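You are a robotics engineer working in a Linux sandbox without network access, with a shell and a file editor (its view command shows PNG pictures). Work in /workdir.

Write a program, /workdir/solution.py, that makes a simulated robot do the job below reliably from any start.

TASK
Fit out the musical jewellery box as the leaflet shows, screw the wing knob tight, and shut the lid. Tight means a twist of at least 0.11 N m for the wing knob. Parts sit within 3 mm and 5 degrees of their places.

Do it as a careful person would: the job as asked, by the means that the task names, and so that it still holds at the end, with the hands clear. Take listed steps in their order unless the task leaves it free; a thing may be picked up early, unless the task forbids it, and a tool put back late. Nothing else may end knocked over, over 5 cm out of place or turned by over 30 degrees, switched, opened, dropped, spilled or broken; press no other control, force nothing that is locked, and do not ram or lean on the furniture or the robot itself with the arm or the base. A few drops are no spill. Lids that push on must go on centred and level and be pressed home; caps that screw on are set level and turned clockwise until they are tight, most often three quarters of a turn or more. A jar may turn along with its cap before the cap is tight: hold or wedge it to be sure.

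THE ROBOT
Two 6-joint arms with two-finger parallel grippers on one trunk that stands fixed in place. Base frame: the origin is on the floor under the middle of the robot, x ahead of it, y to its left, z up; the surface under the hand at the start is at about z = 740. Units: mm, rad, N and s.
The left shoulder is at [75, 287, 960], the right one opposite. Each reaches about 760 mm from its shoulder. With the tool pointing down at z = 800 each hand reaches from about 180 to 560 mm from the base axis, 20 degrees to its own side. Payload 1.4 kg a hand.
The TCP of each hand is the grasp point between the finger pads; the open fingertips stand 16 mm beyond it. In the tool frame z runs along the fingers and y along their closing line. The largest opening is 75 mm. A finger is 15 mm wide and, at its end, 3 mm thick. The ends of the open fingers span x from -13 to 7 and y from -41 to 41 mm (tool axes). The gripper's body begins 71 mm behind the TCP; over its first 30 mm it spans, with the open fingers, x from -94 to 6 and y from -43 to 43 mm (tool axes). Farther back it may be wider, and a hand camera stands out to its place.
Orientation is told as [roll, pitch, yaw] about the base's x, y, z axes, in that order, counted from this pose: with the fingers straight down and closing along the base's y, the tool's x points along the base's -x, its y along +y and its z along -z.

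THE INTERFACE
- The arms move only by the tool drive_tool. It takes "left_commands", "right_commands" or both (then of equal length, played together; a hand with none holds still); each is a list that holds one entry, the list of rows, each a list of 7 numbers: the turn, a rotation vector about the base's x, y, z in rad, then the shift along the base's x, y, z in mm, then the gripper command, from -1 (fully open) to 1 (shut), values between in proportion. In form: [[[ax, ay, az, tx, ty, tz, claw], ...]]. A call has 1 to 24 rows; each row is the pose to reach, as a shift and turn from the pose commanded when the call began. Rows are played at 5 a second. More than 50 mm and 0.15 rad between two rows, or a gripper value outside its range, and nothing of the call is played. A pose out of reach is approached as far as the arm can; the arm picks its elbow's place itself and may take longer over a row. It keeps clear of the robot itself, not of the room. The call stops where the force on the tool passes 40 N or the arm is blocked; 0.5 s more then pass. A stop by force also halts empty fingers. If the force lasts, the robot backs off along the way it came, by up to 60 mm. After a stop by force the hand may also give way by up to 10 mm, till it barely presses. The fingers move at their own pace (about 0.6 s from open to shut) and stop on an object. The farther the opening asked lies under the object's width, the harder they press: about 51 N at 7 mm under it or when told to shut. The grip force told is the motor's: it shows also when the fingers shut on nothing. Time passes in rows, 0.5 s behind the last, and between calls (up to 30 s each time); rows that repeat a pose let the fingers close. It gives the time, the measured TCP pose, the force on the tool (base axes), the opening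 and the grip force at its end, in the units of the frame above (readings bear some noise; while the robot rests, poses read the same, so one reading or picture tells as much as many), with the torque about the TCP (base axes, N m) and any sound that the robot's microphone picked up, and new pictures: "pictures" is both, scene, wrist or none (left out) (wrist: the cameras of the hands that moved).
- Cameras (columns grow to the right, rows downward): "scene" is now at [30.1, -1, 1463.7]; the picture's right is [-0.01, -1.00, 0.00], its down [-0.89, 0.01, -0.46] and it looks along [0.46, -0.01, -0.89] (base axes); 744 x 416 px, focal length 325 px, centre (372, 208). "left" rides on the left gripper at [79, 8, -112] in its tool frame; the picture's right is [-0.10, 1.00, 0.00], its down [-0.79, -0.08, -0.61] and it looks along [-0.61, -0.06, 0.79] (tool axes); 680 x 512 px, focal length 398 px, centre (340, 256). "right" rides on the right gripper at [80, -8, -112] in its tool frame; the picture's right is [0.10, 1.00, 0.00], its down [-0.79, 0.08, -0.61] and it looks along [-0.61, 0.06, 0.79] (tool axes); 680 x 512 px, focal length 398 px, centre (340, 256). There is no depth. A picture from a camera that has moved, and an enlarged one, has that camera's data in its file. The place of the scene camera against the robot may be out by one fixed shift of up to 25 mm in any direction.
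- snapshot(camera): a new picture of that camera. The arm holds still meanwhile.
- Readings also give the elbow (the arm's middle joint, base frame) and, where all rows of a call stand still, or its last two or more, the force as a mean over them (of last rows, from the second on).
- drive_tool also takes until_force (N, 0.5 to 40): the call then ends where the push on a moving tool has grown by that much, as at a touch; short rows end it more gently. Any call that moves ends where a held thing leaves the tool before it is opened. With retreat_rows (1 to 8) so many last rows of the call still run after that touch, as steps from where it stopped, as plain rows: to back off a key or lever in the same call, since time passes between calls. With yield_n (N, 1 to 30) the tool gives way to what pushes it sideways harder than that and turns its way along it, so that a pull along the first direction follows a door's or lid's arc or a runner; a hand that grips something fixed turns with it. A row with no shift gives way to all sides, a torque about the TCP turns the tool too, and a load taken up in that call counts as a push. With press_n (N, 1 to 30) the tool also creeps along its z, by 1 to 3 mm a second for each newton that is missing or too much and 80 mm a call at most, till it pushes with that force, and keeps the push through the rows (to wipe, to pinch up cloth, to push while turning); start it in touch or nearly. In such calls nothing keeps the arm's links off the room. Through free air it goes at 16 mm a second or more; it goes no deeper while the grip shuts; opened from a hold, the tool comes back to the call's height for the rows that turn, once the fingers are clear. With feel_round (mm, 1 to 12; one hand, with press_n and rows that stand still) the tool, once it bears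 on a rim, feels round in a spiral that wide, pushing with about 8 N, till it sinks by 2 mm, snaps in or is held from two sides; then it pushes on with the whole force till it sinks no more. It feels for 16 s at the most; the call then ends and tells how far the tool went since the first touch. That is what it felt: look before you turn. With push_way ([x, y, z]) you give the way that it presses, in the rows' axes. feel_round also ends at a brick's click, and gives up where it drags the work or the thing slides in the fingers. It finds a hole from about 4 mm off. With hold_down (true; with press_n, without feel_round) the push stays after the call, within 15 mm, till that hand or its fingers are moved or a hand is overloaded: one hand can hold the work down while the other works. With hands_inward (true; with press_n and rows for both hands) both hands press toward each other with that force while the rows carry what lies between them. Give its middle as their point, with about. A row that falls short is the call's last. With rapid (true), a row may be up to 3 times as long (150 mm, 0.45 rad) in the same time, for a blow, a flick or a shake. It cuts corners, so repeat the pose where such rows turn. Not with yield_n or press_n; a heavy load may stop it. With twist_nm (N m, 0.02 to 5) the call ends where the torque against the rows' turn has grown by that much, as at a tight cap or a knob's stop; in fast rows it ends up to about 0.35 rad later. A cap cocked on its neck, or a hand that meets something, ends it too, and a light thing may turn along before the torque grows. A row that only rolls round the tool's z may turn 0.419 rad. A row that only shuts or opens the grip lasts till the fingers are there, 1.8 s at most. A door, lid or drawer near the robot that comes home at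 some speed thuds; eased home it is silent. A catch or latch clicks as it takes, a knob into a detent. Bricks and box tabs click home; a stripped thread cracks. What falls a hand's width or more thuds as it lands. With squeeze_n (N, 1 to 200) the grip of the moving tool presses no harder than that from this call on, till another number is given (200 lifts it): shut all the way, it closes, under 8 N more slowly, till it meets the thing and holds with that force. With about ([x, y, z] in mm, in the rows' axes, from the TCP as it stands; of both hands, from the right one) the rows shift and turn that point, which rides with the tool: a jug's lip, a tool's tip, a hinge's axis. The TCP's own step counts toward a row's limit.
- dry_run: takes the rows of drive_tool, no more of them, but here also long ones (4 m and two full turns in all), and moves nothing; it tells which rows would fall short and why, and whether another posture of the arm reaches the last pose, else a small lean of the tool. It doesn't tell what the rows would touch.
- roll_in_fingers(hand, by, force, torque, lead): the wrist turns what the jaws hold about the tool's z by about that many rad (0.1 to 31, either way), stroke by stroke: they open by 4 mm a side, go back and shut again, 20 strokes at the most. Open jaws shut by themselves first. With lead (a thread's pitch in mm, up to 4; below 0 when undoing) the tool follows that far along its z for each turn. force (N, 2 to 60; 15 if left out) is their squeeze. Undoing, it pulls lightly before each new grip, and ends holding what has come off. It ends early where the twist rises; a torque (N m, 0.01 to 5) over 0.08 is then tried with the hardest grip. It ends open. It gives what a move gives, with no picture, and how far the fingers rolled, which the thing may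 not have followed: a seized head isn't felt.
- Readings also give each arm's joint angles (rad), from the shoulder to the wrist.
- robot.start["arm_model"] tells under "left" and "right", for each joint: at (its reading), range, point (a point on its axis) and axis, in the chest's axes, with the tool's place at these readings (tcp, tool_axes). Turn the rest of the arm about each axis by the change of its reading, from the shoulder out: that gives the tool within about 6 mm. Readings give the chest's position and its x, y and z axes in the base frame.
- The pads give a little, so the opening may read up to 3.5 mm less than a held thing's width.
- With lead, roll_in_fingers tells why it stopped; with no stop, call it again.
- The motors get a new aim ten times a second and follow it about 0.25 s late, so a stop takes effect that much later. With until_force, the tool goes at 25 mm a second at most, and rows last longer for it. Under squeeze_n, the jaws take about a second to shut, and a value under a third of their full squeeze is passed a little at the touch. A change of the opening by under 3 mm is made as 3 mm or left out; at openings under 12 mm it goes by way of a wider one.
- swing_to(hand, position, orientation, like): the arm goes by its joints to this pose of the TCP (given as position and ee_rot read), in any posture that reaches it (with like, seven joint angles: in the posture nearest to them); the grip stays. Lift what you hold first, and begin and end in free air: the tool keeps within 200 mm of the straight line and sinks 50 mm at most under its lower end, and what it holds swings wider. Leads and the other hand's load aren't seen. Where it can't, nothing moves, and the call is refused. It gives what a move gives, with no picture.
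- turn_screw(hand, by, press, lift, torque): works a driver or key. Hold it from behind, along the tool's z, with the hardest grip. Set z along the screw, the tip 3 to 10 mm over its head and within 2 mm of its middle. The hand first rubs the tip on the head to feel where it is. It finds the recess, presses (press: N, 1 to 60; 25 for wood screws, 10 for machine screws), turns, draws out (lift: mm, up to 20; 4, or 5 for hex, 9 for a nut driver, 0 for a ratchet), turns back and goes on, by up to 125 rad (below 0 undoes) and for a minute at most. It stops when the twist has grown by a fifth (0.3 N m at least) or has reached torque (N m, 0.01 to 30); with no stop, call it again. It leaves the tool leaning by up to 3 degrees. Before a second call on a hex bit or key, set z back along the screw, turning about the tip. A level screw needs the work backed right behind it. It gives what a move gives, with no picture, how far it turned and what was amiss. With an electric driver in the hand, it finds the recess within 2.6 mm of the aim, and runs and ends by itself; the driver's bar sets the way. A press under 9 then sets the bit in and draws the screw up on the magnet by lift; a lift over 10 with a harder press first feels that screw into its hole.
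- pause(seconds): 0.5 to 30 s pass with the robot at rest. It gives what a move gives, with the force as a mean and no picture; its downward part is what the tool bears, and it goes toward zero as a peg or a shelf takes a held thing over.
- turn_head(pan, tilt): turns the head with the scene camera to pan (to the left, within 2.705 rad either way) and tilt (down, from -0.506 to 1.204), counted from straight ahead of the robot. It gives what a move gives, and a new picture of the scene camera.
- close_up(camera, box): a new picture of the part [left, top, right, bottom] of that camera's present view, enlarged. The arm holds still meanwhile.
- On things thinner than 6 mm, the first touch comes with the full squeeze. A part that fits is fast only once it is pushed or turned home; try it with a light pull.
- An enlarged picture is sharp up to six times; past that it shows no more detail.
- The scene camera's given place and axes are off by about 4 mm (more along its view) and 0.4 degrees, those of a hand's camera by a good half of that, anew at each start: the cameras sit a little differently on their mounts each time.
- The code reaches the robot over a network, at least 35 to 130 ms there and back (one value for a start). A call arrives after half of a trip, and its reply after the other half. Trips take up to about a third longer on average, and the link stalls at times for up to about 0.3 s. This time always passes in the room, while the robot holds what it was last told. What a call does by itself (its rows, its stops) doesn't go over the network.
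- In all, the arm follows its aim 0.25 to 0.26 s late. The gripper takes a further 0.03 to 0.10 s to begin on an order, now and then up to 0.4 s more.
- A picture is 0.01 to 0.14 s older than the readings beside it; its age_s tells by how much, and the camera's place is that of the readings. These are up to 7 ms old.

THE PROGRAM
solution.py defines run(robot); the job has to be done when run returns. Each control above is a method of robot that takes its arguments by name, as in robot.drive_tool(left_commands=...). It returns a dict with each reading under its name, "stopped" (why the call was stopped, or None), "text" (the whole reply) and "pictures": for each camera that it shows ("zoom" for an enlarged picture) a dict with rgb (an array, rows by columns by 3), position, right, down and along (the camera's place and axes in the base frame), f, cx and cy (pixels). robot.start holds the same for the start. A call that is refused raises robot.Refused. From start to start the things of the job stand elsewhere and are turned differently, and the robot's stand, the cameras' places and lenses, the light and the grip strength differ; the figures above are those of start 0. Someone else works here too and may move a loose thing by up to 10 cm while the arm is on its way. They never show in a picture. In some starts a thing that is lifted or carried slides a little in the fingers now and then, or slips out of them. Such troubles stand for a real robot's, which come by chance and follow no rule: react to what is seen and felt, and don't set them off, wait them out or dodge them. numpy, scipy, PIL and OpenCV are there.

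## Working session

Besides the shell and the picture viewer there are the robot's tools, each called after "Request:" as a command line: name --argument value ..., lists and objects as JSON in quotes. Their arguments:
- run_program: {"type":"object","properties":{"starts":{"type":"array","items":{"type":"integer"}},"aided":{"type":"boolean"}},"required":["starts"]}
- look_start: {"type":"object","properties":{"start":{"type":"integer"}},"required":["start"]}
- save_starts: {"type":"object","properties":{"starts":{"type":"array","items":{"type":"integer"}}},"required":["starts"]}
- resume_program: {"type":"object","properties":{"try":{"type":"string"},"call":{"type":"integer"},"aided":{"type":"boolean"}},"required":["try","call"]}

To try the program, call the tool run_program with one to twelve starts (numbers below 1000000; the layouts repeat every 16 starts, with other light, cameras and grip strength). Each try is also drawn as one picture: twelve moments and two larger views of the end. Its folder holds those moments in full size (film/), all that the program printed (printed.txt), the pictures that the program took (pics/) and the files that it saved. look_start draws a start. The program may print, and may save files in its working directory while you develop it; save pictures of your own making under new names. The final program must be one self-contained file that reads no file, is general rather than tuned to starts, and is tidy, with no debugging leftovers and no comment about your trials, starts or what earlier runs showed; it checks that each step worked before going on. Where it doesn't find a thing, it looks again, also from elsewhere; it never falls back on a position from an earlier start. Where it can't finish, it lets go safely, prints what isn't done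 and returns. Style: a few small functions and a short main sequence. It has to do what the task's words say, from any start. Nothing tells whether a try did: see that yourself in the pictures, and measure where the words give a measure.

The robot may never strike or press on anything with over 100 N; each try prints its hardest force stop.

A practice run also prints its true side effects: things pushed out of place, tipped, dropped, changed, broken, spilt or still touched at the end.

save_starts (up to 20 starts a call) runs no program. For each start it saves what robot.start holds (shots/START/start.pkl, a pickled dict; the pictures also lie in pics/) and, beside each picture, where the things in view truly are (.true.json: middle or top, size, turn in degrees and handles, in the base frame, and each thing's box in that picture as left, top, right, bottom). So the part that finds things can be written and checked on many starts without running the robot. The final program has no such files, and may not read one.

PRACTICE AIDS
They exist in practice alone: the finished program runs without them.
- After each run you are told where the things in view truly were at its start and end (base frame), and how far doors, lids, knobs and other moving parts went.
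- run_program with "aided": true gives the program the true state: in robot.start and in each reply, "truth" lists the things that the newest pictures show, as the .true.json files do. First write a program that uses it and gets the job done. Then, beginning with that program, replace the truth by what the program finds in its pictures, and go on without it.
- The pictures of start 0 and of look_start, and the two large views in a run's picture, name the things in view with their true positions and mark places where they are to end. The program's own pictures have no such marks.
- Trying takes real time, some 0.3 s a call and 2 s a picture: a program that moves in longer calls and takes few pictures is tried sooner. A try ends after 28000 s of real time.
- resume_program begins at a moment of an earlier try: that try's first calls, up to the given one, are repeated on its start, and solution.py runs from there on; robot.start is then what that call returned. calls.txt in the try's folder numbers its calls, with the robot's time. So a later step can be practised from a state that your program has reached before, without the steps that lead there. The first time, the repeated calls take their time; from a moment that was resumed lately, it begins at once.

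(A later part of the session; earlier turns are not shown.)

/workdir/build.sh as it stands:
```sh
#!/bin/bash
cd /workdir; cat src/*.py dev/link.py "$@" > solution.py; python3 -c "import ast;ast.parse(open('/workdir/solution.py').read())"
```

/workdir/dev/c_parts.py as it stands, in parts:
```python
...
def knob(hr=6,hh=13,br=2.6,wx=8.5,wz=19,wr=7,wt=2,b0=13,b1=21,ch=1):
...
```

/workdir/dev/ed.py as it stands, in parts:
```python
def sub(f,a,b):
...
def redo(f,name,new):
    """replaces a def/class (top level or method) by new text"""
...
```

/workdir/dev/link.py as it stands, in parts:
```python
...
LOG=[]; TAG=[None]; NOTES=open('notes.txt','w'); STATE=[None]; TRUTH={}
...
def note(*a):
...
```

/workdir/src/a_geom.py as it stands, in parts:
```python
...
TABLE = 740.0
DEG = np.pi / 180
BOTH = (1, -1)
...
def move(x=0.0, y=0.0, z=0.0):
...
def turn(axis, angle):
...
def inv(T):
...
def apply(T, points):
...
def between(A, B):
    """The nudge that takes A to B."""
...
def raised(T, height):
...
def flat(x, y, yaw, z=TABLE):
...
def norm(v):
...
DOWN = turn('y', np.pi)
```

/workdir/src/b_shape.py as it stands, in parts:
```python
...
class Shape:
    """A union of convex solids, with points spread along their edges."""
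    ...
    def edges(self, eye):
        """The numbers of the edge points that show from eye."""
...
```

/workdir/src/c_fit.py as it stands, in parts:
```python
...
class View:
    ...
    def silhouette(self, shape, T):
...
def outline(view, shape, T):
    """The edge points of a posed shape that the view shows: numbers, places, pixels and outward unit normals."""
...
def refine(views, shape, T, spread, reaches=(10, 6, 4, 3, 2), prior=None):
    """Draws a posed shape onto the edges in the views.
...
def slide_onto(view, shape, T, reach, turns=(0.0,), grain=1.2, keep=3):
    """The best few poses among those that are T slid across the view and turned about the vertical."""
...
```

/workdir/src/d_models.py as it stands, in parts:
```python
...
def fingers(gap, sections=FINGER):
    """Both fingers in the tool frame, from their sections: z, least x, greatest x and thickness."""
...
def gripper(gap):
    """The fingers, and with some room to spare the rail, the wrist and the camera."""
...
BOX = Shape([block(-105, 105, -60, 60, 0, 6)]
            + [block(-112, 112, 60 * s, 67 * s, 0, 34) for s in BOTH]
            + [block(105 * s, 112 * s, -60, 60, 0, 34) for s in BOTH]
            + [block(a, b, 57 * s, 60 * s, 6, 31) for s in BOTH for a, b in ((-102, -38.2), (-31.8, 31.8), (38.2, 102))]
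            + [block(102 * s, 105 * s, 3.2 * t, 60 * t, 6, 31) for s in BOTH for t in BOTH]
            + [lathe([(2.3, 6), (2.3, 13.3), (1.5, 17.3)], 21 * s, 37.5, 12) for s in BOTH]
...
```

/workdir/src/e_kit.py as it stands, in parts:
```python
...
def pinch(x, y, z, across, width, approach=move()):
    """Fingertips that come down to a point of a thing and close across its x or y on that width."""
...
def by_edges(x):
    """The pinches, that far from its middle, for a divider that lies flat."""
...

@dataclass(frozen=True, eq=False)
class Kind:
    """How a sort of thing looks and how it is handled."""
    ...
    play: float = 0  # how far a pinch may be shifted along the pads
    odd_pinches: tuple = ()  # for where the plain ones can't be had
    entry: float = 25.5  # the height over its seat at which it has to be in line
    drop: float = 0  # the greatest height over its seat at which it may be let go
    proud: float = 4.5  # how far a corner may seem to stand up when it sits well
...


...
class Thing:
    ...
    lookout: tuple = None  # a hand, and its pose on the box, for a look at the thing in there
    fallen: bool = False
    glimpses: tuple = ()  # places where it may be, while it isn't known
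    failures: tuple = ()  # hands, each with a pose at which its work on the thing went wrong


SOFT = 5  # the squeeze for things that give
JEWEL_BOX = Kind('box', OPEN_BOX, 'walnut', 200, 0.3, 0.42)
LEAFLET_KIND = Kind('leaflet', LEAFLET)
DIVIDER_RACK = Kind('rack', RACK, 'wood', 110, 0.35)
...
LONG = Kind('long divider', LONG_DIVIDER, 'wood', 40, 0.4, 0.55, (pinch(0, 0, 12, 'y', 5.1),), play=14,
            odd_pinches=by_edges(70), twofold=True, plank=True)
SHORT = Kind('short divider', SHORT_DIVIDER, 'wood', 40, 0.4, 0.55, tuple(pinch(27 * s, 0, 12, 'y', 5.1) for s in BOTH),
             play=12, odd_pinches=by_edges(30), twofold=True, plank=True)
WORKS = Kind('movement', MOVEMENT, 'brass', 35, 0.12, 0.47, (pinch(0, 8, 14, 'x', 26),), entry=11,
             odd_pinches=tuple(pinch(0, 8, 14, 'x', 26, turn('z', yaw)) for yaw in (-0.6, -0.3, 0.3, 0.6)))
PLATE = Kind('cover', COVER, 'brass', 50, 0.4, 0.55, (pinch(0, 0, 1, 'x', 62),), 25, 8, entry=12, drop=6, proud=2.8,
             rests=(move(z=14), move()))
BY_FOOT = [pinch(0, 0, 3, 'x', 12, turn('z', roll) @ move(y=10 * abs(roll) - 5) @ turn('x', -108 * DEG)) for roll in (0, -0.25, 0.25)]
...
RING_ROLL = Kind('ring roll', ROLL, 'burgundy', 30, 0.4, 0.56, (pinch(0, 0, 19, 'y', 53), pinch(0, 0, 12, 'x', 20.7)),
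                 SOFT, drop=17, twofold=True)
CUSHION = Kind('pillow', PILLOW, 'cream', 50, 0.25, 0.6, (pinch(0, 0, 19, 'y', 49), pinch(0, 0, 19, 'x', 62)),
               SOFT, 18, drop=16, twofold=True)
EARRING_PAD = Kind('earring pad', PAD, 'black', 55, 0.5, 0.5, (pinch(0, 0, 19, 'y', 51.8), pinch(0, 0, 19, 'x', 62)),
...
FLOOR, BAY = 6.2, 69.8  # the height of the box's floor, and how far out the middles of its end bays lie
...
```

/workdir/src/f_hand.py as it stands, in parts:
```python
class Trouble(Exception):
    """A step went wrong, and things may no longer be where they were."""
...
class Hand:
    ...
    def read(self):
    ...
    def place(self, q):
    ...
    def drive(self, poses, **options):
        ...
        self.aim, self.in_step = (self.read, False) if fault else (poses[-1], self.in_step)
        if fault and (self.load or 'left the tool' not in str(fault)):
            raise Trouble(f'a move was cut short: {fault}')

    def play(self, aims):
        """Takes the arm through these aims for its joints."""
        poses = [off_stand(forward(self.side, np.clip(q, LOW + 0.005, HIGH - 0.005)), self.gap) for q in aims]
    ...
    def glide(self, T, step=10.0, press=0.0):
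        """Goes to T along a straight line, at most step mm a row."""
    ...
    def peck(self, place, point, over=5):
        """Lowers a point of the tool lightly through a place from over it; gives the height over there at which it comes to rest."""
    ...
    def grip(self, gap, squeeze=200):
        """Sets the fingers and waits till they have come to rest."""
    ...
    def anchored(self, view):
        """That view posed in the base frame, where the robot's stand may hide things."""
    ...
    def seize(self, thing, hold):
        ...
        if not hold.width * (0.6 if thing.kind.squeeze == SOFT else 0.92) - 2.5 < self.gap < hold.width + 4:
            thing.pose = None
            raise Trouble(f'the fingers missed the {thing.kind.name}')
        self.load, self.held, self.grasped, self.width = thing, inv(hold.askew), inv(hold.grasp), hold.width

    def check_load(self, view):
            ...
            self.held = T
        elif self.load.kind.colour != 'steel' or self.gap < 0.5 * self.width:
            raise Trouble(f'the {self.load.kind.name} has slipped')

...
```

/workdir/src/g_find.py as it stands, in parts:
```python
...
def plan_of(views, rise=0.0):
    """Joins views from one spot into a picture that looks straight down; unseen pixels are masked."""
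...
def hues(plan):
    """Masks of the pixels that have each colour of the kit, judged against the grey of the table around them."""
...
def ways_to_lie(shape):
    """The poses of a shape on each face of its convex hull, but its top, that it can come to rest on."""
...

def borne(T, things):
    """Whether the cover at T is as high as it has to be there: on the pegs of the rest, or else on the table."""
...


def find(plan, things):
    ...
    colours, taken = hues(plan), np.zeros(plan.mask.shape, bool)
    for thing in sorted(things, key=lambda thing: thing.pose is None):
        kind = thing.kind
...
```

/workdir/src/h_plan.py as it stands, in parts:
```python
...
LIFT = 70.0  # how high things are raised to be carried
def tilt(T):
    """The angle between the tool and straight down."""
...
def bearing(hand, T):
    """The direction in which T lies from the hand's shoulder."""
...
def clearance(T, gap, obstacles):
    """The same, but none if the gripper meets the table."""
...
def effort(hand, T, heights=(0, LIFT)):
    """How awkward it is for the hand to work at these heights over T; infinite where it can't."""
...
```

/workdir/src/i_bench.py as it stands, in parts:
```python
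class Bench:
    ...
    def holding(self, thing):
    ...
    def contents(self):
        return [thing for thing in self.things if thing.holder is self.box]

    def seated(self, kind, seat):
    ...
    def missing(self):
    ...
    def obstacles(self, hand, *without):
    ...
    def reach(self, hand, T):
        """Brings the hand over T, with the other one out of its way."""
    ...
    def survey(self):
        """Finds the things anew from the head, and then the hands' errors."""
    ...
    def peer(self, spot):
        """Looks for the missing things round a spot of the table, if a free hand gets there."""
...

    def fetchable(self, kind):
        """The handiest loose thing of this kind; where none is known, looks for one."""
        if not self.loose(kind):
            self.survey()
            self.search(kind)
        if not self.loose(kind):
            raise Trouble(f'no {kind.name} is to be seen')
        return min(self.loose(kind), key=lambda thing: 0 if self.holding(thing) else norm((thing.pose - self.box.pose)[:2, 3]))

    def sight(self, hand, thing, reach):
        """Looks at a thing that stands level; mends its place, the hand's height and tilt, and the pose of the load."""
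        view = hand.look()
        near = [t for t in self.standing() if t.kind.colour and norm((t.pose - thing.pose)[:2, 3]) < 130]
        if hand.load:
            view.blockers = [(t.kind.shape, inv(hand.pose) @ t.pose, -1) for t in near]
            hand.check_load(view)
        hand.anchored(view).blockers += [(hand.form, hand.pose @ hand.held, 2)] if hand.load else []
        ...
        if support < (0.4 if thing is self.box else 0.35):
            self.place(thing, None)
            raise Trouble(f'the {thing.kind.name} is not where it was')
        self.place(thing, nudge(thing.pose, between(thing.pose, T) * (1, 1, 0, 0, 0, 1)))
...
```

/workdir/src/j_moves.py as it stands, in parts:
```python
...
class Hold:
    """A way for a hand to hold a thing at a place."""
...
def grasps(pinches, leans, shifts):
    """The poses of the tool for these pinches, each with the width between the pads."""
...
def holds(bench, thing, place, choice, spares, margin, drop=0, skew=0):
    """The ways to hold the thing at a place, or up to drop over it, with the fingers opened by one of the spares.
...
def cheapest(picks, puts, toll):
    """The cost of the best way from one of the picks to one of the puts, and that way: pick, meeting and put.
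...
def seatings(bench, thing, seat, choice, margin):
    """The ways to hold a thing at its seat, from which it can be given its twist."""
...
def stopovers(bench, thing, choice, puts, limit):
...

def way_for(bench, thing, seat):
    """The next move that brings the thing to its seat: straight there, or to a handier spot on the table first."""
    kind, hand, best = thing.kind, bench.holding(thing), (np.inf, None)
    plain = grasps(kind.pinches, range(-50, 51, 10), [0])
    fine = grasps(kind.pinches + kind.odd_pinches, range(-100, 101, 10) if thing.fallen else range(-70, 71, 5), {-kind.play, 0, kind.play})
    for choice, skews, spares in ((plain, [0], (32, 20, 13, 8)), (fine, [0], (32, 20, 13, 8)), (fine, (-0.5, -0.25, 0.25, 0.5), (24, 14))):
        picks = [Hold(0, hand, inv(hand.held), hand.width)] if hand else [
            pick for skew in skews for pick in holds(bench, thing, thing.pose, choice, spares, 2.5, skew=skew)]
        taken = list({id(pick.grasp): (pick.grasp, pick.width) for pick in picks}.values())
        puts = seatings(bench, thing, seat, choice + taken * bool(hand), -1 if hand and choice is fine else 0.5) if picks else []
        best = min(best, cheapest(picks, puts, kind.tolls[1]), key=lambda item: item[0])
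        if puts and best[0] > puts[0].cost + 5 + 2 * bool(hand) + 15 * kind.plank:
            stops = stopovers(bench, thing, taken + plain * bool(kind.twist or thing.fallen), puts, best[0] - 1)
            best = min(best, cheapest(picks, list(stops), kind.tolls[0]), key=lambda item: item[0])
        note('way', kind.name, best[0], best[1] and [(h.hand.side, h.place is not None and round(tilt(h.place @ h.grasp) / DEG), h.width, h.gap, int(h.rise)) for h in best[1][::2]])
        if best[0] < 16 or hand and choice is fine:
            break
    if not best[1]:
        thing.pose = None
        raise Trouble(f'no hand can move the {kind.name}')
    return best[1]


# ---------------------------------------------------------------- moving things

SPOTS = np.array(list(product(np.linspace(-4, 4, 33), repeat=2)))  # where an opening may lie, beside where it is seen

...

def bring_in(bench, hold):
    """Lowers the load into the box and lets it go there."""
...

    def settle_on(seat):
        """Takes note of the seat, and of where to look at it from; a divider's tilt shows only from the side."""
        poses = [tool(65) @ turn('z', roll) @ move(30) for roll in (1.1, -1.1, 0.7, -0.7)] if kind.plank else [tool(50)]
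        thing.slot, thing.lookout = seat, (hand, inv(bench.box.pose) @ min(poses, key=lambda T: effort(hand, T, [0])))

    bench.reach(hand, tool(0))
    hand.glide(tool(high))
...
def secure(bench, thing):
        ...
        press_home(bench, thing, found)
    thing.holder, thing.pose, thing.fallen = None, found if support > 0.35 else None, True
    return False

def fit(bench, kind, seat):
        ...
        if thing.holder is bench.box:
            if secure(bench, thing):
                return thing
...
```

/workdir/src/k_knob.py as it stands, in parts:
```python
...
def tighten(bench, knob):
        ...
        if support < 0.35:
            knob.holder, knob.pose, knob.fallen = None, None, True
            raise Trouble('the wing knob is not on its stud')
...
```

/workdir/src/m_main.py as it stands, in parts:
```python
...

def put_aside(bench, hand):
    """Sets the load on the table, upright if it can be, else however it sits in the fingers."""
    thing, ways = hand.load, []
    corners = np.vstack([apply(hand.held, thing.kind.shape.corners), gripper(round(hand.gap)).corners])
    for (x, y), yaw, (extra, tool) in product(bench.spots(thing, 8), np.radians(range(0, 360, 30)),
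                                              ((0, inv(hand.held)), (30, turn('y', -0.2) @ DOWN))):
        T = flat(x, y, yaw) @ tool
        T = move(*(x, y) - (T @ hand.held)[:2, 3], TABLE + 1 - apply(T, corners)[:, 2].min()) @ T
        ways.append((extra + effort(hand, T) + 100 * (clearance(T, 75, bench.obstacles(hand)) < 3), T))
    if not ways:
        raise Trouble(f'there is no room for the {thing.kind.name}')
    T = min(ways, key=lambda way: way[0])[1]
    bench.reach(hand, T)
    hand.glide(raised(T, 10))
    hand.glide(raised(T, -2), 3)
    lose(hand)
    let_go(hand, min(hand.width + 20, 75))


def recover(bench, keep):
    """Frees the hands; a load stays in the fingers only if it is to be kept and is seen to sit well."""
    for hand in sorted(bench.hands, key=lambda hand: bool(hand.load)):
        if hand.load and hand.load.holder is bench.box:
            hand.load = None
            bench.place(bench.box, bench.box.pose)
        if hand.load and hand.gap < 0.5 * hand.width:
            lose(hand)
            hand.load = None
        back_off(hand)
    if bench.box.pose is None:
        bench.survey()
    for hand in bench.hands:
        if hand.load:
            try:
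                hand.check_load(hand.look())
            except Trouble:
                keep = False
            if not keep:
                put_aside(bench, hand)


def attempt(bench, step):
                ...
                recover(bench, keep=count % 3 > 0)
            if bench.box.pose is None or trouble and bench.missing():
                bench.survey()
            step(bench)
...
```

```bash
cd /workdir; cat > /tmp/b3.py <<'E'
exec(open('/workdir/dev/ed.py').read())
sub('e_kit.py','''    fallen: bool = False
''','''    fallen: bool = False  # whether it may lie in any way
''')
sub('e_kit.py','''each with a pose at which its work on the thing went wrong
''','''each with a pose at which its work on the thing went wrong

    def lose(self, spot):
        """Takes note that the thing lies in some way near that spot."""
        self.pose, self.holder, self.fallen, self.glimpses = None, None, True, (spot,)
''')
sub('e_kit.py','''@dataclass(frozen=True, eq=False)
class Kind:''','''def by_faces(height):
    """The pinch for a block that lies on a side."""
    return (pinch(0, 0, height / 2, 'y', height, turn('x', np.pi / 2)),)


@dataclass(frozen=True, eq=False)
class Kind:''')
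sub('e_kit.py',"    odd_pinches: tuple = ()  # for where the plain ones can't be had\n","    odd_pinches: tuple = ()  # for where the plain ones can't be had\n    stray_pinches: tuple = ()  # for when it has fallen\n")
sub('e_kit.py',"odd_pinches=by_edges(70)","stray_pinches=by_edges(70)")
sub('e_kit.py',"odd_pinches=by_edges(30)","stray_pinches=by_edges(30)")
sub('e_kit.py',"for yaw in (-0.6, -0.3, 0.3, 0.6)))","for yaw in (-0.6, -0.3, 0.3, 0.6)),\n             stray_pinches=(pinch(0, 0, 12, 'y', 41),))")
sub('e_kit.py',"             rests=(move(z=14), move()))","             rests=(move(z=14), move()), stray_pinches=(pinch(0, 0, 2.4, 'x', 62), pinch(0, 0, 2.4, 'y', 52.4),\n                                                        *(pinch(22 * s, 0, 2.4, 'y', 4.8, turn('x', np.pi / 2)) for s in BOTH)))")
sub('e_kit.py',"SOFT, drop=17, twofold=True)","SOFT, stray_pinches=by_faces(31.5), drop=17, twofold=True)")
sub('e_kit.py',"""pinch(0, 0, 19, 'x', 62)),
               SOFT, 18, drop=16, twofold=True)""","""pinch(0, 0, 19, 'x', 62)),
               SOFT, 18, stray_pinches=by_faces(34), drop=16, twofold=True)""")
sub('e_kit.py',"""pinch(0, 0, 19, 'x', 62)),
                   SOFT, 18, drop=16, twofold=True)""","""pinch(0, 0, 19, 'x', 62)),
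                   SOFT, 18, stray_pinches=by_faces(29.2), drop=16, twofold=True)""")
# ---- hand
sub('f_hand.py','''            raise Trouble(f'a move was cut short: {fault}')
''','''            raise Trouble(f'a move was cut short: {fault}')
        if self.load and self.gap < 0.5 * self.width:
            raise Trouble(f'the {self.load.kind.name} has slipped out')
''')
sub('f_hand.py',"elif self.load.kind.colour != 'steel' or self.gap < 0.5 * self.width:","elif self.load.kind.colour != 'steel':")
sub('f_hand.py','''            thing.pose = None
            raise Trouble(f'the fingers missed''','''            thing.mislay()
            raise Trouble(f'the fingers missed''')
sub('e_kit.py','''True, (spot,)
''','''True, (spot,)

    def mislay(self):
        """Takes note that the thing isn't as it was thought to be."""
        if self.fallen and self.pose is not None:
            self.lose(self.pose)
        self.pose = None
''')
sub('i_bench.py','''            self.place(thing, None)
            raise Trouble(f'the {thing.kind.name} is not where it was')''','''            thing.mislay()
            self.place(thing, None)
            raise Trouble(f'the {thing.kind.name} is not where it was')''')
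# ---- finding
sub('g_find.py',"key=lambda thing: thing.pose is None):","key=lambda thing: (thing.pose is None, thing.fallen)):")
sub('g_find.py','''def borne(T, things):''','''def stray(plan, views, kind, spot):
    """The merit and the pose of the best fit of a thing that lies anyhow in or on the box, near a spot."""
    def merit(T, support):
        inside = plan.silhouette(shape, T)
        shown = min(len(outline(view, shape, T)[0]) / len(shape.edges(apply(inv(T), view.eye))) for view in views)
        return support * shown ** 0.3 * (0.5 + 0.5 * min(1, colour[inside].sum() / (kind.share * inside.sum() + 1)))

    shape, colour, spread, guesses = kind.shape, hues(plan)[kind.colour], (8, 8, 8, 0.3, 0.3, 0.2), []
    coarse = Shape(shape.solids, max(1.0, shape.radius / 25), shape.crease)
    grain = max(1.2, shape.radius / 28)
    for rest in (move(), *(rest for rest in ways_to_lie(shape) if rest[2, 2] < 0.9)):
        corners = apply(rest, shape.corners)
        half, centred = np.ptp(corners, axis=0) / 2, move(*-(corners.min(0) + corners.max(0)) / 2) @ rest
        tips = [(19, turn(axis, s * min(0.5, 13 / half[k]))) for k, axis in enumerate('yx') for s in BOTH]
        for height, tip in [(FLOOR, move()), (32.2, move()), *tips]:
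            posed = Shape([apply(tip @ centred, solid) for solid in coarse.solids], coarse.step, coarse.crease)
            turns = np.arange(0, 2 * np.pi, 2.2 * grain / posed.radius)
            guesses += [T @ tip @ centred for T in slide_onto(plan, posed, flat(*spot[:2, 3], 0, TABLE + height + half[2]), 55, turns, grain, 4)]
    fits = sorted((refine(views[:1], shape, T, spread, (10, 6, 4, 3))[:2] for T in guesses), key=lambda fit: -merit(*fit))
    along = [move(*(views[0].eye - T[:3, 3]) * share) @ T for T, _ in fits[:12] for share in np.linspace(-0.09, 0.09, 7)]
    fits = [refine(views, shape, T, spread, (9, 6, 4, 3, 2, 2))[:2] for T in along]
    return max(((merit(*fit), fit[0]) for fit in fits), key=lambda fit: fit[0], default=(0, None))


def borne(T, things):''')
sub('i_bench.py','''        return [thing for thing in self.things if thing.holder is self.box]''','''        """The things that have been fitted into the box."""
        return [thing for thing in self.things if thing.holder is self.box and not thing.fallen]''')
redo('i_bench.py','search','''
    def rummage(self, thing):
        """Looks from two sides for a thing that has fallen over the box, passing over the edges of what is known there."""
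        spot, views = thing.glimpses[0], []
        if (abs(apply(inv(self.box.pose), spot[:3, 3])[:2]) > (135, 90)).any():
            return
        ways = [(hand, flat(*spot[:2, 3], bearing(hand, spot), TABLE + 45) @ move(-75 * lean) @ turn('y', -lean) @ turn('z', roll) @ DOWN)
                for hand in self.hands if not hand.load for lean in (0, 0.35, 0.7) for roll in (0, -0.7, 0.7, -1.4, 1.4)]
        for hand, T in sorted((way for way in ways if effort(*way, [LIFT]) < 6), key=lambda way: effort(*way, [LIFT]) - abs(way[1][1, 0])):
            if len(views) < 2 and all(norm((raised(T, LIFT) @ hand.mount)[:3, 3] - view.eye) > 75 for view in views):
                hand.grip(75)
                self.reach(hand, T)
                views.append(hand.anchored(self.sight(hand, self.box, 15)))
        plans = [plan_of([view]) for view in views[:1]]
        known = [(BOX, self.box.pose)] + [(part.kind.shape, part.pose) for part in self.contents()]
        for view in plans + views:
            view.blockers += [(shape, T, -1) for shape, T in known]
            drawn = np.zeros(view.mask.shape, bool)
            drawn[tuple(np.vstack([outline(view, *item)[2] for item in known]).round().astype(int).T[::-1])] = True
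            view.mask = view.mask & ~ndimage.binary_dilation(drawn, iterations=2 + (view in views))
        merit, T = stray(*plans, views, thing.kind, spot) if views else (0, None)
        note('rummage', thing.kind.name, merit, between(self.box.pose, T) if merit else '')
        if merit > 0.3:
            thing.holder, thing.slot, thing.pose = self.box, inv(self.box.pose) @ T, T

    def look_round(self):
        """Looks for whatever is missing: in the box if it fell there, then from the head."""
        for thing in self.missing():
            if thing.fallen and thing.glimpses and self.box.pose is not None:
                self.rummage(thing)
        if self.missing():
            self.survey()

    def search(self, sought):
        """Looks closely where anything is glimpsed, then under the robot's stand and elsewhere, till one of these things is found."""
        raster = [move(x, y) for x, step in ((200, 100), (380, 150), (520, 150)) for y in range(450, -451, -step)]
        seen = []
        while all(thing.pose is None for thing in sought) and len(seen) < 40:
            spots = [T for T in sum(((thing.holder or thing).glimpses for thing in sought), ()) + tuple(raster)
                     if all(norm((T - M)[:2, 3]) > 40 for M in seen)]
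            if not spots:
                break
            seen.append(spots[0])
            self.peer(spots[0])
        for thing in sought:
            thing.glimpses = thing.glimpses[:thing.fallen]
''')
redo('i_bench.py','loose','')
redo('i_bench.py','fetchable','''
    def fetchable(self, kind):
        """The handiest loose thing of this kind, but first one that is held or has fallen; looks for it if need be."""
        loose = [thing for thing in self.things if thing.kind is kind and thing not in self.contents()]
        for thing in filter(self.holding, loose):
            return thing
        sought = [thing for thing in loose if thing.fallen] or loose
        if all(thing.pose is None for thing in sought):
            self.look_round()
            self.search(sought)
        found = [thing for thing in sought if thing.pose is not None]
        if not found:
            sought[0].fallen = not kind.plank or sought[0].fallen
            raise Trouble(f'no {kind.name} is to be seen')
        return min(found, key=lambda thing: norm((thing.pose - self.box.pose)[:2, 3]))
''')
s=open('/workdir/src/i_bench.py').read().replace("\n\n\n    def fetchable","\n\n    def fetchable"); open('/workdir/src/i_bench.py','w').write(s)
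# ---- moves
redo('j_moves.py','way_for','''
def way_for(bench, thing, seat):
    """The next move that brings the thing to its seat: straight there, or to a handier spot on the table first.

    Where there is none, it is a pick without a put."""
    kind, hand, best, anyhow = thing.kind, bench.holding(thing), (np.inf, None), []
    plain = grasps(kind.pinches, range(-50, 51, 10), [0])
    fine = grasps(kind.pinches + kind.odd_pinches + kind.stray_pinches * thing.fallen,
                  range(-180, 180, 10) if thing.fallen else range(-70, 71, 5), {-kind.play, 0, kind.play})
    for choice, skews, spares in ((plain, [0], (32, 20, 13, 8)), (fine, [0], (32, 20, 13, 8)), (fine, (-0.5, -0.25, 0.25, 0.5), (24, 14))):
        picks = [Hold(0, hand, inv(hand.held), hand.width)] if hand else [
            pick for skew in skews for pick in holds(bench, thing, thing.pose, choice, spares, 0.8 if thing.holder is bench.box else 2.5, skew=skew)]
        taken, anyhow = list({id(pick.grasp): (pick.grasp, pick.width) for pick in picks}.values()), anyhow + picks
        puts = seatings(bench, thing, seat, choice + taken * bool(hand), -1 if hand and choice is fine else 0.5) if picks else []
        best = min(best, cheapest(picks, puts, kind.tolls[1]), key=lambda item: item[0])
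        if puts and best[0] > puts[0].cost + 5 + 2 * bool(hand) + 15 * kind.plank:
            stops = stopovers(bench, thing, taken + plain * bool(kind.twist or thing.fallen), puts, best[0] - 1)
            best = min(best, cheapest(picks, list(stops), kind.tolls[0]), key=lambda item: item[0])
        note('way', kind.name, best[0], best[1] and [(h.hand.side, h.place is not None and round(tilt(h.place @ h.grasp) / DEG), h.width, h.gap, int(h.rise)) for h in best[1][::2]])
        if best[0] < 16 + 8 * bool(kind.twist or thing.fallen) or hand and choice is fine:
            break
    if not anyhow:
        thing.mislay()
        raise Trouble(f'no hand can take the {kind.name}')
    return best[1] or (min(anyhow, key=lambda pick: pick.cost), None, None)
''')
sub('j_moves.py','''    def settle_on(seat):
        """Takes note of the seat, and of where to look at it from; a divider's tilt shows only from the side."""
        poses = [tool(65) @ turn('z', roll) @ move(30) for roll in (1.1, -1.1, 0.7, -0.7)] if kind.plank else [tool(50)]
        thing.slot, thing.lookout = seat, (hand, inv(bench.box.pose) @ min(poses, key=lambda T: effort(hand, T, [0])))

''','')
sub('j_moves.py','''    settle_on(seat)
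    thing.holder, thing.pose = bench.box, bench.box.pose @ seat
''','''    seat_in(bench, thing, seat, hand, inv(hand.held))
''')
sub('j_moves.py','''def bring_in(bench, hold):''','''def seat_in(bench, thing, seat, hand, grasp):
    """Takes note that a thing is at its seat, and of where to look at it from; a divider's tilt shows only from the side."""
    thing.holder, thing.slot, thing.pose, thing.fallen = bench.box, seat, bench.box.pose @ seat, False
    T = raised(thing.pose @ grasp, 65 if thing.kind.plank else 50)
    poses = [T @ turn('z', roll) @ move(30) for roll in (1.1, -1.1, 0.7, -0.7)] if thing.kind.plank else [T]
    thing.lookout = hand, inv(bench.box.pose) @ min(poses, key=lambda T: effort(hand, T, [0]))


def adopt(bench, thing, seat):
    """Counts a thing that has fallen nearly into its seat as fitted, so that it is only pressed home."""
    for put in seatings(bench, thing, seat, grasps(thing.kind.pinches, range(-50, 51, 10), [0]), 0.5):
        off = between(put.place, thing.pose)
        if norm(off[:2]) < 5 and off[2] < 15 and norm(off[3:5]) < 20 * DEG and abs(off[5]) < 16 * DEG:
            return seat_in(bench, thing, inv(bench.box.pose) @ put.place, put.hand, put.grasp)


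def bring_in(bench, hold):''')
sub('j_moves.py','''    thing.holder, thing.pose, thing.fallen = None, found if support > 0.35 else None, True
''','''    thing.lose(thing.pose)
''')
redo('j_moves.py','fit','''
def put_aside(bench, hand):
    """Sets the load on the table, upright if it can be, else however it sits in the fingers."""
    thing, ways = hand.load, []
    corners = np.vstack([apply(hand.held, thing.kind.shape.corners), gripper(round(hand.gap)).corners])
    for (x, y), yaw, (extra, tool) in product(bench.spots(thing, 8), np.radians(range(0, 360, 30)),
                                              ((0, inv(hand.held)), (30, turn('y', -0.2) @ DOWN))):
        T = flat(x, y, yaw) @ tool
        T = move(*(x, y) - (T @ hand.held)[:2, 3], TABLE + 1 - apply(T, corners)[:, 2].min()) @ T
        ways.append((extra + effort(hand, T) + 100 * (clearance(T, 75, bench.obstacles(hand)) < 3), T))
    if not ways:
        raise Trouble(f'there is no room for the {thing.kind.name}')
    T = min(ways, key=lambda way: way[0])[1]
    bench.reach(hand, T)
    hand.glide(raised(T, 14))
    hand.peck(raised(T @ hand.held, -1), hand.held, 8)
    thing.lose(hand.pose @ hand.held)
    let_go(hand, min(hand.width + 20, 75))


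def fit(bench, kind, seat):
    """Brings a thing of this kind to its seat in the box."""
    pressed = False
    for _ in range(16):
        thing = bench.seated(kind, seat) or bench.fetchable(kind)
        if thing.holder is bench.box and thing.fallen and not pressed:
            adopt(bench, thing, seat)
        if thing in bench.contents():
            if pressed := True and secure(bench, thing):
                return thing
            pressed = True
            continue
        pick, meet, put = way_for(bench, thing, seat)
        hold, failures = put if pick.hand.load else pick, thing.failures
        thing.failures += ((hold.hand, hold.place @ hold.askew),) if hold else ()  # till the move is through
        if not pick.hand.load:
            take(bench, thing, pick)
        elif put is None:
            put_aside(bench, pick.hand)
        elif meet is not None:
            pass_over(bench, pick, meet, put)
            if kind.tolls[1] == np.inf:
                set_down(bench, put)
        elif put.place[2, 3] < TABLE + 2:
            set_down(bench, put)
        else:
            bring_in(bench, put)
        thing.failures = failures
    raise Trouble(f'the {kind.name} does not get to its seat')
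''')
sub('j_moves.py',"if pressed := True and secure(bench, thing):","if secure(bench, thing):")
sub('k_knob.py',"knob.holder, knob.pose, knob.fallen = None, None, True","knob.lose(knob.pose)")
redo('m_main.py','lose','')
redo('m_main.py','put_aside','')
s=open('/workdir/src/m_main.py').read().replace("\n\n\n\n\n\n\ndef recover","\n\n\ndef recover").replace("\n\n\n\n\ndef recover","\n\n\ndef recover"); open('/workdir/src/m_main.py','w').write(s)
sub('m_main.py','''        if hand.load and hand.load.holder is bench.box:
            hand.load = None
            bench.place(bench.box, bench.box.pose)
        if hand.load and hand.gap < 0.5 * hand.width:
            lose(hand)
''','''        if hand.load and hand.gap < 0.5 * hand.width:
            hand.load.lose(hand.pose @ hand.held)
''')
sub('m_main.py','''            if bench.box.pose is None or trouble and bench.missing():
                bench.survey()''','''            if bench.box.pose is None or trouble:
                bench.look_round()''')
E
python3 /tmp/b3.py; ./build.sh; python3 dev/undef.py; sed -n 20,50p src/m_main.py; grep -n "Trouble.*let_go\|def let_go" -A16 src/j_moves.py | head -20
```

```text
undefined BLOB in run
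undefined FIRST in run
unused ['TAG', 'TRUTH', 'run', 'sys', 'time']
            hand.rise(np.clip(TABLE + 120 - (T @ move(z=-back))[2, 3], 0, LIFT), back)
            break
        except Trouble as trouble:
            print(trouble)
    hand.resync()


def recover(bench, keep):
    """Frees the hands; a load stays in the fingers only if it is to be kept and is seen to sit well."""
    for hand in sorted(bench.hands, key=lambda hand: bool(hand.load)):
        if hand.load and hand.gap < 0.5 * hand.width:
            hand.load.lose(hand.pose @ hand.held)
            hand.load = None
        back_off(hand)
    if bench.box.pose is None:
        bench.survey()
    for hand in bench.hands:
        if hand.load:
            try:
                hand.check_load(hand.look())
            except Trouble:
                keep = False
            if not keep:
                put_aside(bench, hand)


def attempt(bench, step):
    """Carries out a step, and after trouble tries again; true once it is done."""
    trouble = None
    for count in range(TRIES):
        try:
202:def let_go(hand, gap):
203-    """Opens the fingers and draws them up; fingers that are hemmed in give way and come up a little first."""
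204-    hand.slacken()
205-    hand.load = None
206-    for _ in range(4):
207-        hand.grip(gap)
208-        if hand.gap > gap - 4:
209-            break
210-        note('hemmed', hand.gap, gap)
211-        hand.grip(hand.gap - 5)
212-        hand.glide(raised(hand.pose, 7), 3)
213-    hand.glide(raised(hand.pose, 10), 4)
214-    hand.rise(40)
215-
216-
217-def set_down(bench, hold):
218-    """Sets the load down on the table."""
```

```bash
cd /workdir; cat > /tmp/b4.py <<'E'
exec(open('/workdir/dev/ed.py').read())
sub('f_hand.py','''        if fault and (self.load or 'left the tool' not in str(fault)):
            raise Trouble(f'a move was cut short: {fault}')
        if self.load and self.gap < 0.5 * self.width:
            raise Trouble(f'the {self.load.kind.name} has slipped out')
''','''        gone = 'left the tool' in str(fault)
        if self.load and (gone or self.gap < 0.5 * self.width):
            thing, self.load = self.load, None
            thing.lose(self.pose @ self.held)
            raise Trouble(f'the {thing.kind.name} has slipped out')
        if fault and not gone:
            raise Trouble(f'a move was cut short: {fault}')
''')
sub('m_main.py','''        if hand.load and hand.gap < 0.5 * hand.width:
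            hand.load.lose(hand.pose @ hand.held)
            hand.load = None
''','')
E
python3 /tmp/b4.py; cat >> dev/link.py <<'E'
_stray=stray
def stray(plan,views,kind,spot):
    out=_stray(plan,views,kind,spot)
    pk=lambda v: dict(rgb=cv2.imencode('.png',v.rgb)[1],f=v.f,centre=v.centre,pose=v.pose,mask=np.packbits(v.mask),blockers=[(b.solids,M,m) for b,M,m in v.blockers])
    pickle.dump(dict(plan=pk(plan),views=[pk(v) for v in views],kind=kind.name,spot=spot,out=out,truth=LOG[-1]['r'].get('truth')),open('stray%03d.pkl'%len(LOG),'wb'))
    ims=[]
    for v in views:
        img=v.rgb.copy(); img[~v.mask]=img[~v.mask]//2+40
        for p in outline(v,kind.shape,out[1])[2] if out[0] else []: cv2.circle(img,tuple(np.round(p*16).astype(int).tolist()),14,(0,255,0),-1,cv2.LINE_AA,4)
        ims.append(img)
    cv2.imwrite('stray%03d.jpg'%len(LOG),np.hstack(ims)[...,::-1])
    return out
E
./build.sh; python3 dev/undef.py
```

```text
undefined BLOB in run
undefined FIRST in run
unused ['TAG', 'TRUTH', 'run', 'sys', 'time']
```

Request:
run_program --starts '[108,110,111,114,118,119]' --aided true

```text
start 108: the program ran to its end; ended at 1581 s after 1092 calls; force stops 0; side effects: none; picture: runs/049_start108/film.png
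truly, at the start (base frame, mm): jewellery box middle [467.0, -139.0, 757.0], turned -92.0 degrees; long divider middle [463.0, 117.0, 761.0], turned 14.0 degrees; short divider middle [474.0, 73.0, 761.0], turned 14.0 degrees; short divider middle [485.0, 29.0, 761.0], turned 14.0 degrees; music movement middle [321.0, -269.0, 757.0], turned -96.0 degrees; movement cover middle [389.0, 207.0, 756.0], turned 16.0 degrees; ring roll middle [498.0, -335.0, 757.0], turned -169.0 degrees; ring roll middle [450.0, -343.0, 757.0], turned 164.0 degrees; ring roll middle [486.0, -561.0, 757.0], turned -78.0 degrees; watch pillow middle [593.0, -336.0, 757.0], turned -16.0 degrees; watch pillow middle [308.0, -406.0, 757.0], turned -128.0 degrees; earring pad middle [513.0, -429.0, 755.0], turned -147.0 degrees; wing knob middle [564.0, 293.0, 746.0], turned 170.0 degrees; card drawer middle [388.0, 404.0, 755.0], turned -87.0 degrees; card drawer middle [388.0, 515.0, 755.0], turned -94.0 degrees; brooch pad middle [520.0, 405.0, 751.0], turned -87.0 degrees
truly, at the end (base frame, mm): jewellery box middle [459.0, -158.0, 757.0], turned -96.0 degrees; long divider middle [459.0, -157.0, 759.0], turned 84.0 degrees; short divider middle [463.0, -122.0, 759.0], turned -6.0 degrees; short divider middle [455.0, -192.0, 759.0], turned -6.0 degrees; movement cover middle [490.0, -159.0, 771.0], turned -96.0 degrees; ring roll middle [439.0, -65.0, 762.0], turned -96.0 degrees; ring roll middle [434.0, -106.0, 762.0], turned -96.0 degrees; ring roll middle [438.0, -85.0, 762.0], turned 84.0 degrees; watch pillow middle [494.0, -90.0, 763.0], turned 84.0 degrees; watch pillow middle [481.0, -229.0, 763.0], turned -96.0 degrees; earring pad middle [421.0, -224.0, 761.0], turned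 -96.0 degrees; wing knob middle [497.0, -161.0, 787.0], turned 66.0 degrees; card drawer middle [388.0, 515.0, 755.0], turned -94.0 degrees; card drawer middle [388.0, 404.0, 755.0], turned -87.0 degrees; ring pad middle [520.0, 515.0, 751.0], turned -93.0 degrees; brooch pad middle [520.0, 405.0, 751.0], turned -87.0 degrees
truly, parts that move: jewellery box glass lid turns from 0 (shut) to 180 (open) degrees: 180 at the start, -0 to 180 on the way, -0 at the end
left: []

start 110: the program ran to its end; ended at 1592 s after 1041 calls; force stops 0; side effects: none; picture: runs/049_start110/film.png
truly, at the start (base frame, mm): jewellery box middle [459.0, -91.0, 757.0], turned -80.0 degrees; long divider middle [428.0, 180.0, 761.0], turned 7.0 degrees; short divider middle [434.0, 135.0, 761.0], turned 7.0 degrees; short divider middle [439.0, 91.0, 761.0], turned 7.0 degrees; music movement middle [312.0, -295.0, 757.0], turned 110.0 degrees; movement cover middle [441.0, 261.0, 756.0], turned 8.0 degrees; ring roll middle [316.0, -33.0, 757.0], turned 114.0 degrees; ring roll middle [613.0, -287.0, 757.0], turned -134.0 degrees; ring roll middle [495.0, -375.0, 757.0], turned -121.0 degrees; watch pillow middle [395.0, -451.0, 757.0], turned -98.0 degrees; watch pillow middle [416.0, -359.0, 757.0], turned -14.0 degrees; earring pad middle [680.0, -381.0, 755.0], turned 6.0 degrees; wing knob middle [292.0, 269.0, 746.0], turned -67.0 degrees; divider rack middle [434.0, 135.0, 748.0], turned -83.0 degrees; parts rest middle [466.0, 265.0, 747.0], turned 8.0 degrees; jewellery box glass lid middle [592.0, -68.0, 753.0], turned to 180.0 degrees (shut 0.0, open 180.0)
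truly, at the end (base frame, mm): jewellery box middle [461.0, -104.0, 757.0], turned -85.0 degrees; long divider middle [461.0, -105.0, 759.0], turned -85.0 degrees; short divider middle [459.0, -70.0, 759.0], turned 4.0 degrees; short divider middle [464.0, -139.0, 759.0], turned 4.0 degrees; movement cover middle [490.0, -102.0, 771.0], turned -86.0 degrees; ring roll middle [425.0, -18.0, 762.0], turned 94.0 degrees; ring roll middle [428.0, -59.0, 762.0], turned -86.0 degrees; ring roll middle [426.0, -38.0, 762.0], turned -86.0 degrees; watch pillow middle [497.0, -172.0, 763.0], turned -85.0 degrees; watch pillow middle [483.0, -34.0, 763.0], turned -85.0 degrees; earring pad middle [436.0, -176.0, 761.0], turned 95.0 degrees; wing knob middle [499.0, -100.0, 787.0], turned -31.0 degrees; card drawer middle [388.0, 454.0, 755.0], turned -87.0 degrees; card drawer middle [388.0, 565.0, 755.0], turned -94.0 degrees; brooch pad middle [520.0, 455.0, 751.0], turned -87.0 degrees; ring pad middle [520.0, 565.0, 751.0], turned -93.0 degrees
truly, parts that move: jewellery box glass lid turns from 0 (shut) to 180 (open) degrees: 180 at the start, -0 to 180 on the way, -0 at the end
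left: []

start 111: the program ran to its end; ended at 2068 s after 1320 calls; force stops 0; side effects: none; picture: runs/049_start111/film.png
truly, at the start (base frame, mm): jewellery box middle [514.0, -84.0, 757.0], turned -91.0 degrees; long divider middle [472.0, 171.0, 761.0], turned 13.0 degrees; short divider middle [482.0, 127.0, 761.0], turned 13.0 degrees; short divider middle [491.0, 83.0, 761.0], turned 13.0 degrees; music movement middle [542.0, -379.0, 757.0], turned 46.0 degrees; movement cover middle [498.0, 258.0, 756.0], turned -2.0 degrees; ring roll middle [626.0, -324.0, 757.0], turned -92.0 degrees; ring roll middle [409.0, -130.0, 757.0], turned 176.0 degrees; ring roll middle [599.0, -267.0, 757.0], turned 114.0 degrees; watch pillow middle [305.0, -240.0, 757.0], turned -136.0 degrees; watch pillow middle [708.0, -369.0, 757.0], turned 14.0 degrees; earring pad middle [498.0, -466.0, 755.0], turned -176.0 degrees; wing knob middle [459.0, 352.0, 746.0], turned -170.0 degrees; card drawer middle [438.0, 454.0, 755.0], turned -87.0 degrees; card drawer middle [438.0, 565.0, 755.0], turned -94.0 degrees; brooch pad middle [570.0, 455.0, 751.0], turned -87.0 degrees
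truly, at the end (base frame, mm): jewellery box middle [479.0, -97.0, 757.0], turned -95.0 degrees; long divider middle [479.0, -96.0, 759.0], turned 85.0 degrees; short divider middle [482.0, -62.0, 759.0], turned -5.0 degrees; short divider middle [476.0, -131.0, 759.0], turned -5.0 degrees; movement cover middle [510.0, -100.0, 771.0], turned -95.0 degrees; ring roll middle [455.0, -24.0, 762.0], turned 85.0 degrees; ring roll middle [458.0, -3.0, 762.0], turned -95.0 degrees; ring roll middle [453.0, -46.0, 762.0], turned 85.0 degrees; watch pillow middle [514.0, -30.0, 763.0], turned 85.0 degrees; watch pillow middle [502.0, -167.0, 763.0], turned 85.0 degrees; earring pad middle [443.0, -163.0, 761.0], turned -95.0 degrees; wing knob middle [517.0, -99.0, 787.0], turned 5.0 degrees; card drawer middle [438.0, 454.0, 755.0], turned -87.0 degrees; card drawer middle [438.0, 565.0, 755.0], turned -94.0 degrees; ring pad middle [570.0, 565.0, 751.0], turned -93.0 degrees; brooch pad middle [570.0, 455.0, 751.0], turned -87.0 degrees
truly, parts that move: jewellery box glass lid turns from 0 (shut) to 180 (open) degrees: 180 at the start, -0 to 180 on the way, -0 at the end
the box does not go back
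left: []

start 114: the program ran to its end; ended at 1612 s after 1102 calls; force stops 0; side effects: none; picture: runs/049_start114/film.png
truly, at the start (base frame, mm): jewellery box middle [425.0, -41.0, 757.0], turned -88.0 degrees; long divider middle [414.0, 207.0, 761.0], turned 13.0 degrees; short divider middle [424.0, 164.0, 761.0], turned 13.0 degrees; short divider middle [435.0, 120.0, 761.0], turned 13.0 degrees; music movement middle [305.0, -213.0, 757.0], turned 91.0 degrees; movement cover middle [362.0, 321.0, 756.0], turned 17.0 degrees; ring roll middle [429.0, -362.0, 757.0], turned 102.0 degrees; ring roll middle [295.0, -87.0, 757.0], turned 134.0 degrees; ring roll middle [552.0, -398.0, 757.0], turned -102.0 degrees; watch pillow middle [551.0, -228.0, 757.0], turned -64.0 degrees; watch pillow middle [244.0, -414.0, 757.0], turned -33.0 degrees; earring pad middle [388.0, -273.0, 755.0], turned -169.0 degrees; divider rack middle [424.0, 164.0, 748.0], turned -77.0 degrees; jewellery box glass lid middle [560.0, -36.0, 753.0], turned to 180.0 degrees (shut 0.0, open 180.0); parts rest middle [386.0, 328.0, 747.0], turned 17.0 degrees; leaflet middle [734.0, -55.0, 873.0], turned -90.0 degrees
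truly, at the end (base frame, mm): jewellery box middle [416.0, -44.0, 757.0], turned -88.0 degrees; long divider middle [415.0, -44.0, 759.0], turned -88.0 degrees; short divider middle [415.0, -9.0, 759.0], turned 1.0 degrees; short divider middle [417.0, -79.0, 759.0], turned 2.0 degrees; music movement middle [445.0, -44.0, 763.0], turned -88.0 degrees; movement cover middle [446.0, -43.0, 771.0], turned -87.0 degrees; ring roll middle [385.0, 4.0, 762.0], turned 91.0 degrees; ring roll middle [384.0, 47.0, 762.0], turned 92.0 degrees; ring roll middle [384.0, 25.0, 762.0], turned -88.0 degrees; watch pillow middle [441.0, 25.0, 763.0], turned -89.0 degrees; watch pillow middle [448.0, -112.0, 763.0], turned 92.0 degrees; earring pad middle [387.0, -115.0, 761.0], turned -88.0 degrees; wing knob middle [453.0, -43.0, 787.0], turned 59.0 degrees; card drawer middle [338.0, 504.0, 755.0], turned -87.0 degrees; card drawer middle [338.0, 615.0, 755.0], turned -94.0 degrees; parts rest middle [386.0, 328.0, 747.0], turned 17.0 degrees
truly, parts that move: jewellery box glass lid turns from 0 (shut) to 180 (open) degrees: 180 at the start, -0 to 180 on the way, -0 at the end
the movement is not where it was
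the ring roll has slipped out
left: []

start 118: the program ran to its end; ended at 1740 s after 1180 calls; force stops 0; side effects: none; picture: runs/049_start118/film.png
truly, at the start (base frame, mm): jewellery box middle [507.0, -33.0, 757.0], turned -174.0 degrees; long divider middle [353.0, 208.0, 761.0], turned -13.0 degrees; short divider middle [342.0, 164.0, 761.0], turned -13.0 degrees; short divider middle [332.0, 120.0, 761.0], turned -13.0 degrees; music movement middle [305.0, -313.0, 757.0], turned 11.0 degrees; movement cover middle [510.0, 317.0, 756.0], turned 24.0 degrees; ring roll middle [285.0, -143.0, 757.0], turned -17.0 degrees; ring roll middle [386.0, -300.0, 757.0], turned 93.0 degrees; ring roll middle [331.0, -140.0, 757.0], turned -2.0 degrees; watch pillow middle [492.0, -400.0, 757.0], turned 156.0 degrees; watch pillow middle [588.0, -303.0, 757.0], turned 175.0 degrees; earring pad middle [392.0, -381.0, 755.0], turned 10.0 degrees; wing knob middle [427.0, 368.0, 746.0], turned -83.0 degrees; divider rack middle [342.0, 164.0, 748.0], turned -103.0 degrees; jewellery box glass lid middle [520.0, -167.0, 753.0], turned to 180.0 degrees (shut 0.0, open 180.0); parts rest middle [533.0, 327.0, 747.0], turned 24.0 degrees
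truly, at the end (base frame, mm): jewellery box middle [521.0, -22.0, 757.0], turned 179.0 degrees; long divider middle [521.0, -21.0, 759.0], turned -1.0 degrees; short divider middle [557.0, -22.0, 759.0], turned -91.0 degrees; short divider middle [486.0, -21.0, 759.0], turned 89.0 degrees; movement cover middle [521.0, -51.0, 771.0], turned -180.0 degrees; ring roll middle [571.0, 7.0, 762.0], turned 179.0 degrees; ring roll middle [592.0, 7.0, 762.0], turned 179.0 degrees; ring roll middle [613.0, 7.0, 762.0], turned -1.0 degrees; watch pillow middle [450.0, -53.0, 763.0], turned -1.0 degrees; watch pillow middle [591.0, -54.0, 763.0], turned 179.0 degrees; earring pad middle [451.0, 9.0, 761.0], turned -1.0 degrees; wing knob middle [521.0, -59.0, 787.0], turned -12.0 degrees; card drawer middle [388.0, 504.0, 755.0], turned -87.0 degrees; card drawer middle [388.0, 615.0, 755.0], turned -94.0 degrees; brooch pad middle [520.0, 505.0, 751.0], turned -87.0 degrees; ring pad middle [520.0, 615.0, 751.0], turned -93.0 degrees
truly, parts that move: jewellery box glass lid turns from 0 (shut) to 180 (open) degrees: 180 at the start, -0 to 180 on the way, -0 at the end
left: []

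start 119: the program ran to its end; ended at 1646 s after 1159 calls; force stops 0; side effects: none; picture: runs/049_start119/film.png
truly, at the start (base frame, mm): jewellery box middle [430.0, -10.0, 757.0], turned -86.0 degrees; long divider middle [468.0, 270.0, 761.0], turned 0.0 degrees; short divider middle [468.0, 225.0, 761.0], turned 0.0 degrees; short divider middle [468.0, 180.0, 761.0], turned 0.0 degrees; music movement middle [595.0, -284.0, 757.0], turned -109.0 degrees; movement cover middle [383.0, 375.0, 756.0], turned -7.0 degrees; ring roll middle [296.0, -321.0, 757.0], turned -96.0 degrees; ring roll middle [391.0, -344.0, 757.0], turned 70.0 degrees; ring roll middle [339.0, -407.0, 757.0], turned 95.0 degrees; watch pillow middle [446.0, -223.0, 757.0], turned 60.0 degrees; watch pillow middle [557.0, -182.0, 757.0], turned 126.0 degrees; earring pad middle [543.0, -386.0, 755.0], turned 3.0 degrees; wing knob middle [565.0, 194.0, 746.0], turned -104.0 degrees; card drawer middle [388.0, 554.0, 755.0], turned -87.0 degrees; parts rest middle [408.0, 372.0, 747.0], turned -7.0 degrees; card drawer middle [388.0, 665.0, 755.0], turned -94.0 degrees
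truly, at the end (base frame, mm): jewellery box middle [395.0, -17.0, 757.0], turned -80.0 degrees; long divider middle [395.0, -17.0, 759.0], turned -80.0 degrees; short divider middle [389.0, 18.0, 759.0], turned 11.0 degrees; short divider middle [401.0, -51.0, 759.0], turned 11.0 degrees; movement cover middle [424.0, -10.0, 771.0], turned -80.0 degrees; ring roll middle [357.0, 26.0, 762.0], turned -79.0 degrees; ring roll middle [349.0, 68.0, 762.0], turned 101.0 degrees; ring roll middle [353.0, 46.0, 762.0], turned -79.0 degrees; watch pillow middle [412.0, 57.0, 763.0], turned 100.0 degrees; watch pillow middle [435.0, -80.0, 763.0], turned 100.0 degrees; earring pad middle [378.0, -91.0, 761.0], turned -79.0 degrees; wing knob middle [432.0, -10.0, 787.0], turned -1.0 degrees; card drawer middle [388.0, 554.0, 755.0], turned -87.0 degrees; card drawer middle [388.0, 665.0, 755.0], turned -94.0 degrees; parts rest middle [408.0, 372.0, 747.0], turned -7.0 degrees; brooch pad middle [520.0, 555.0, 751.0], turned -87.0 degrees
truly, parts that move: jewellery box glass lid turns from 0 (shut) to 180 (open) degrees: 180 at the start, -0 to 180 on the way, -0 at the end
left: []
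```

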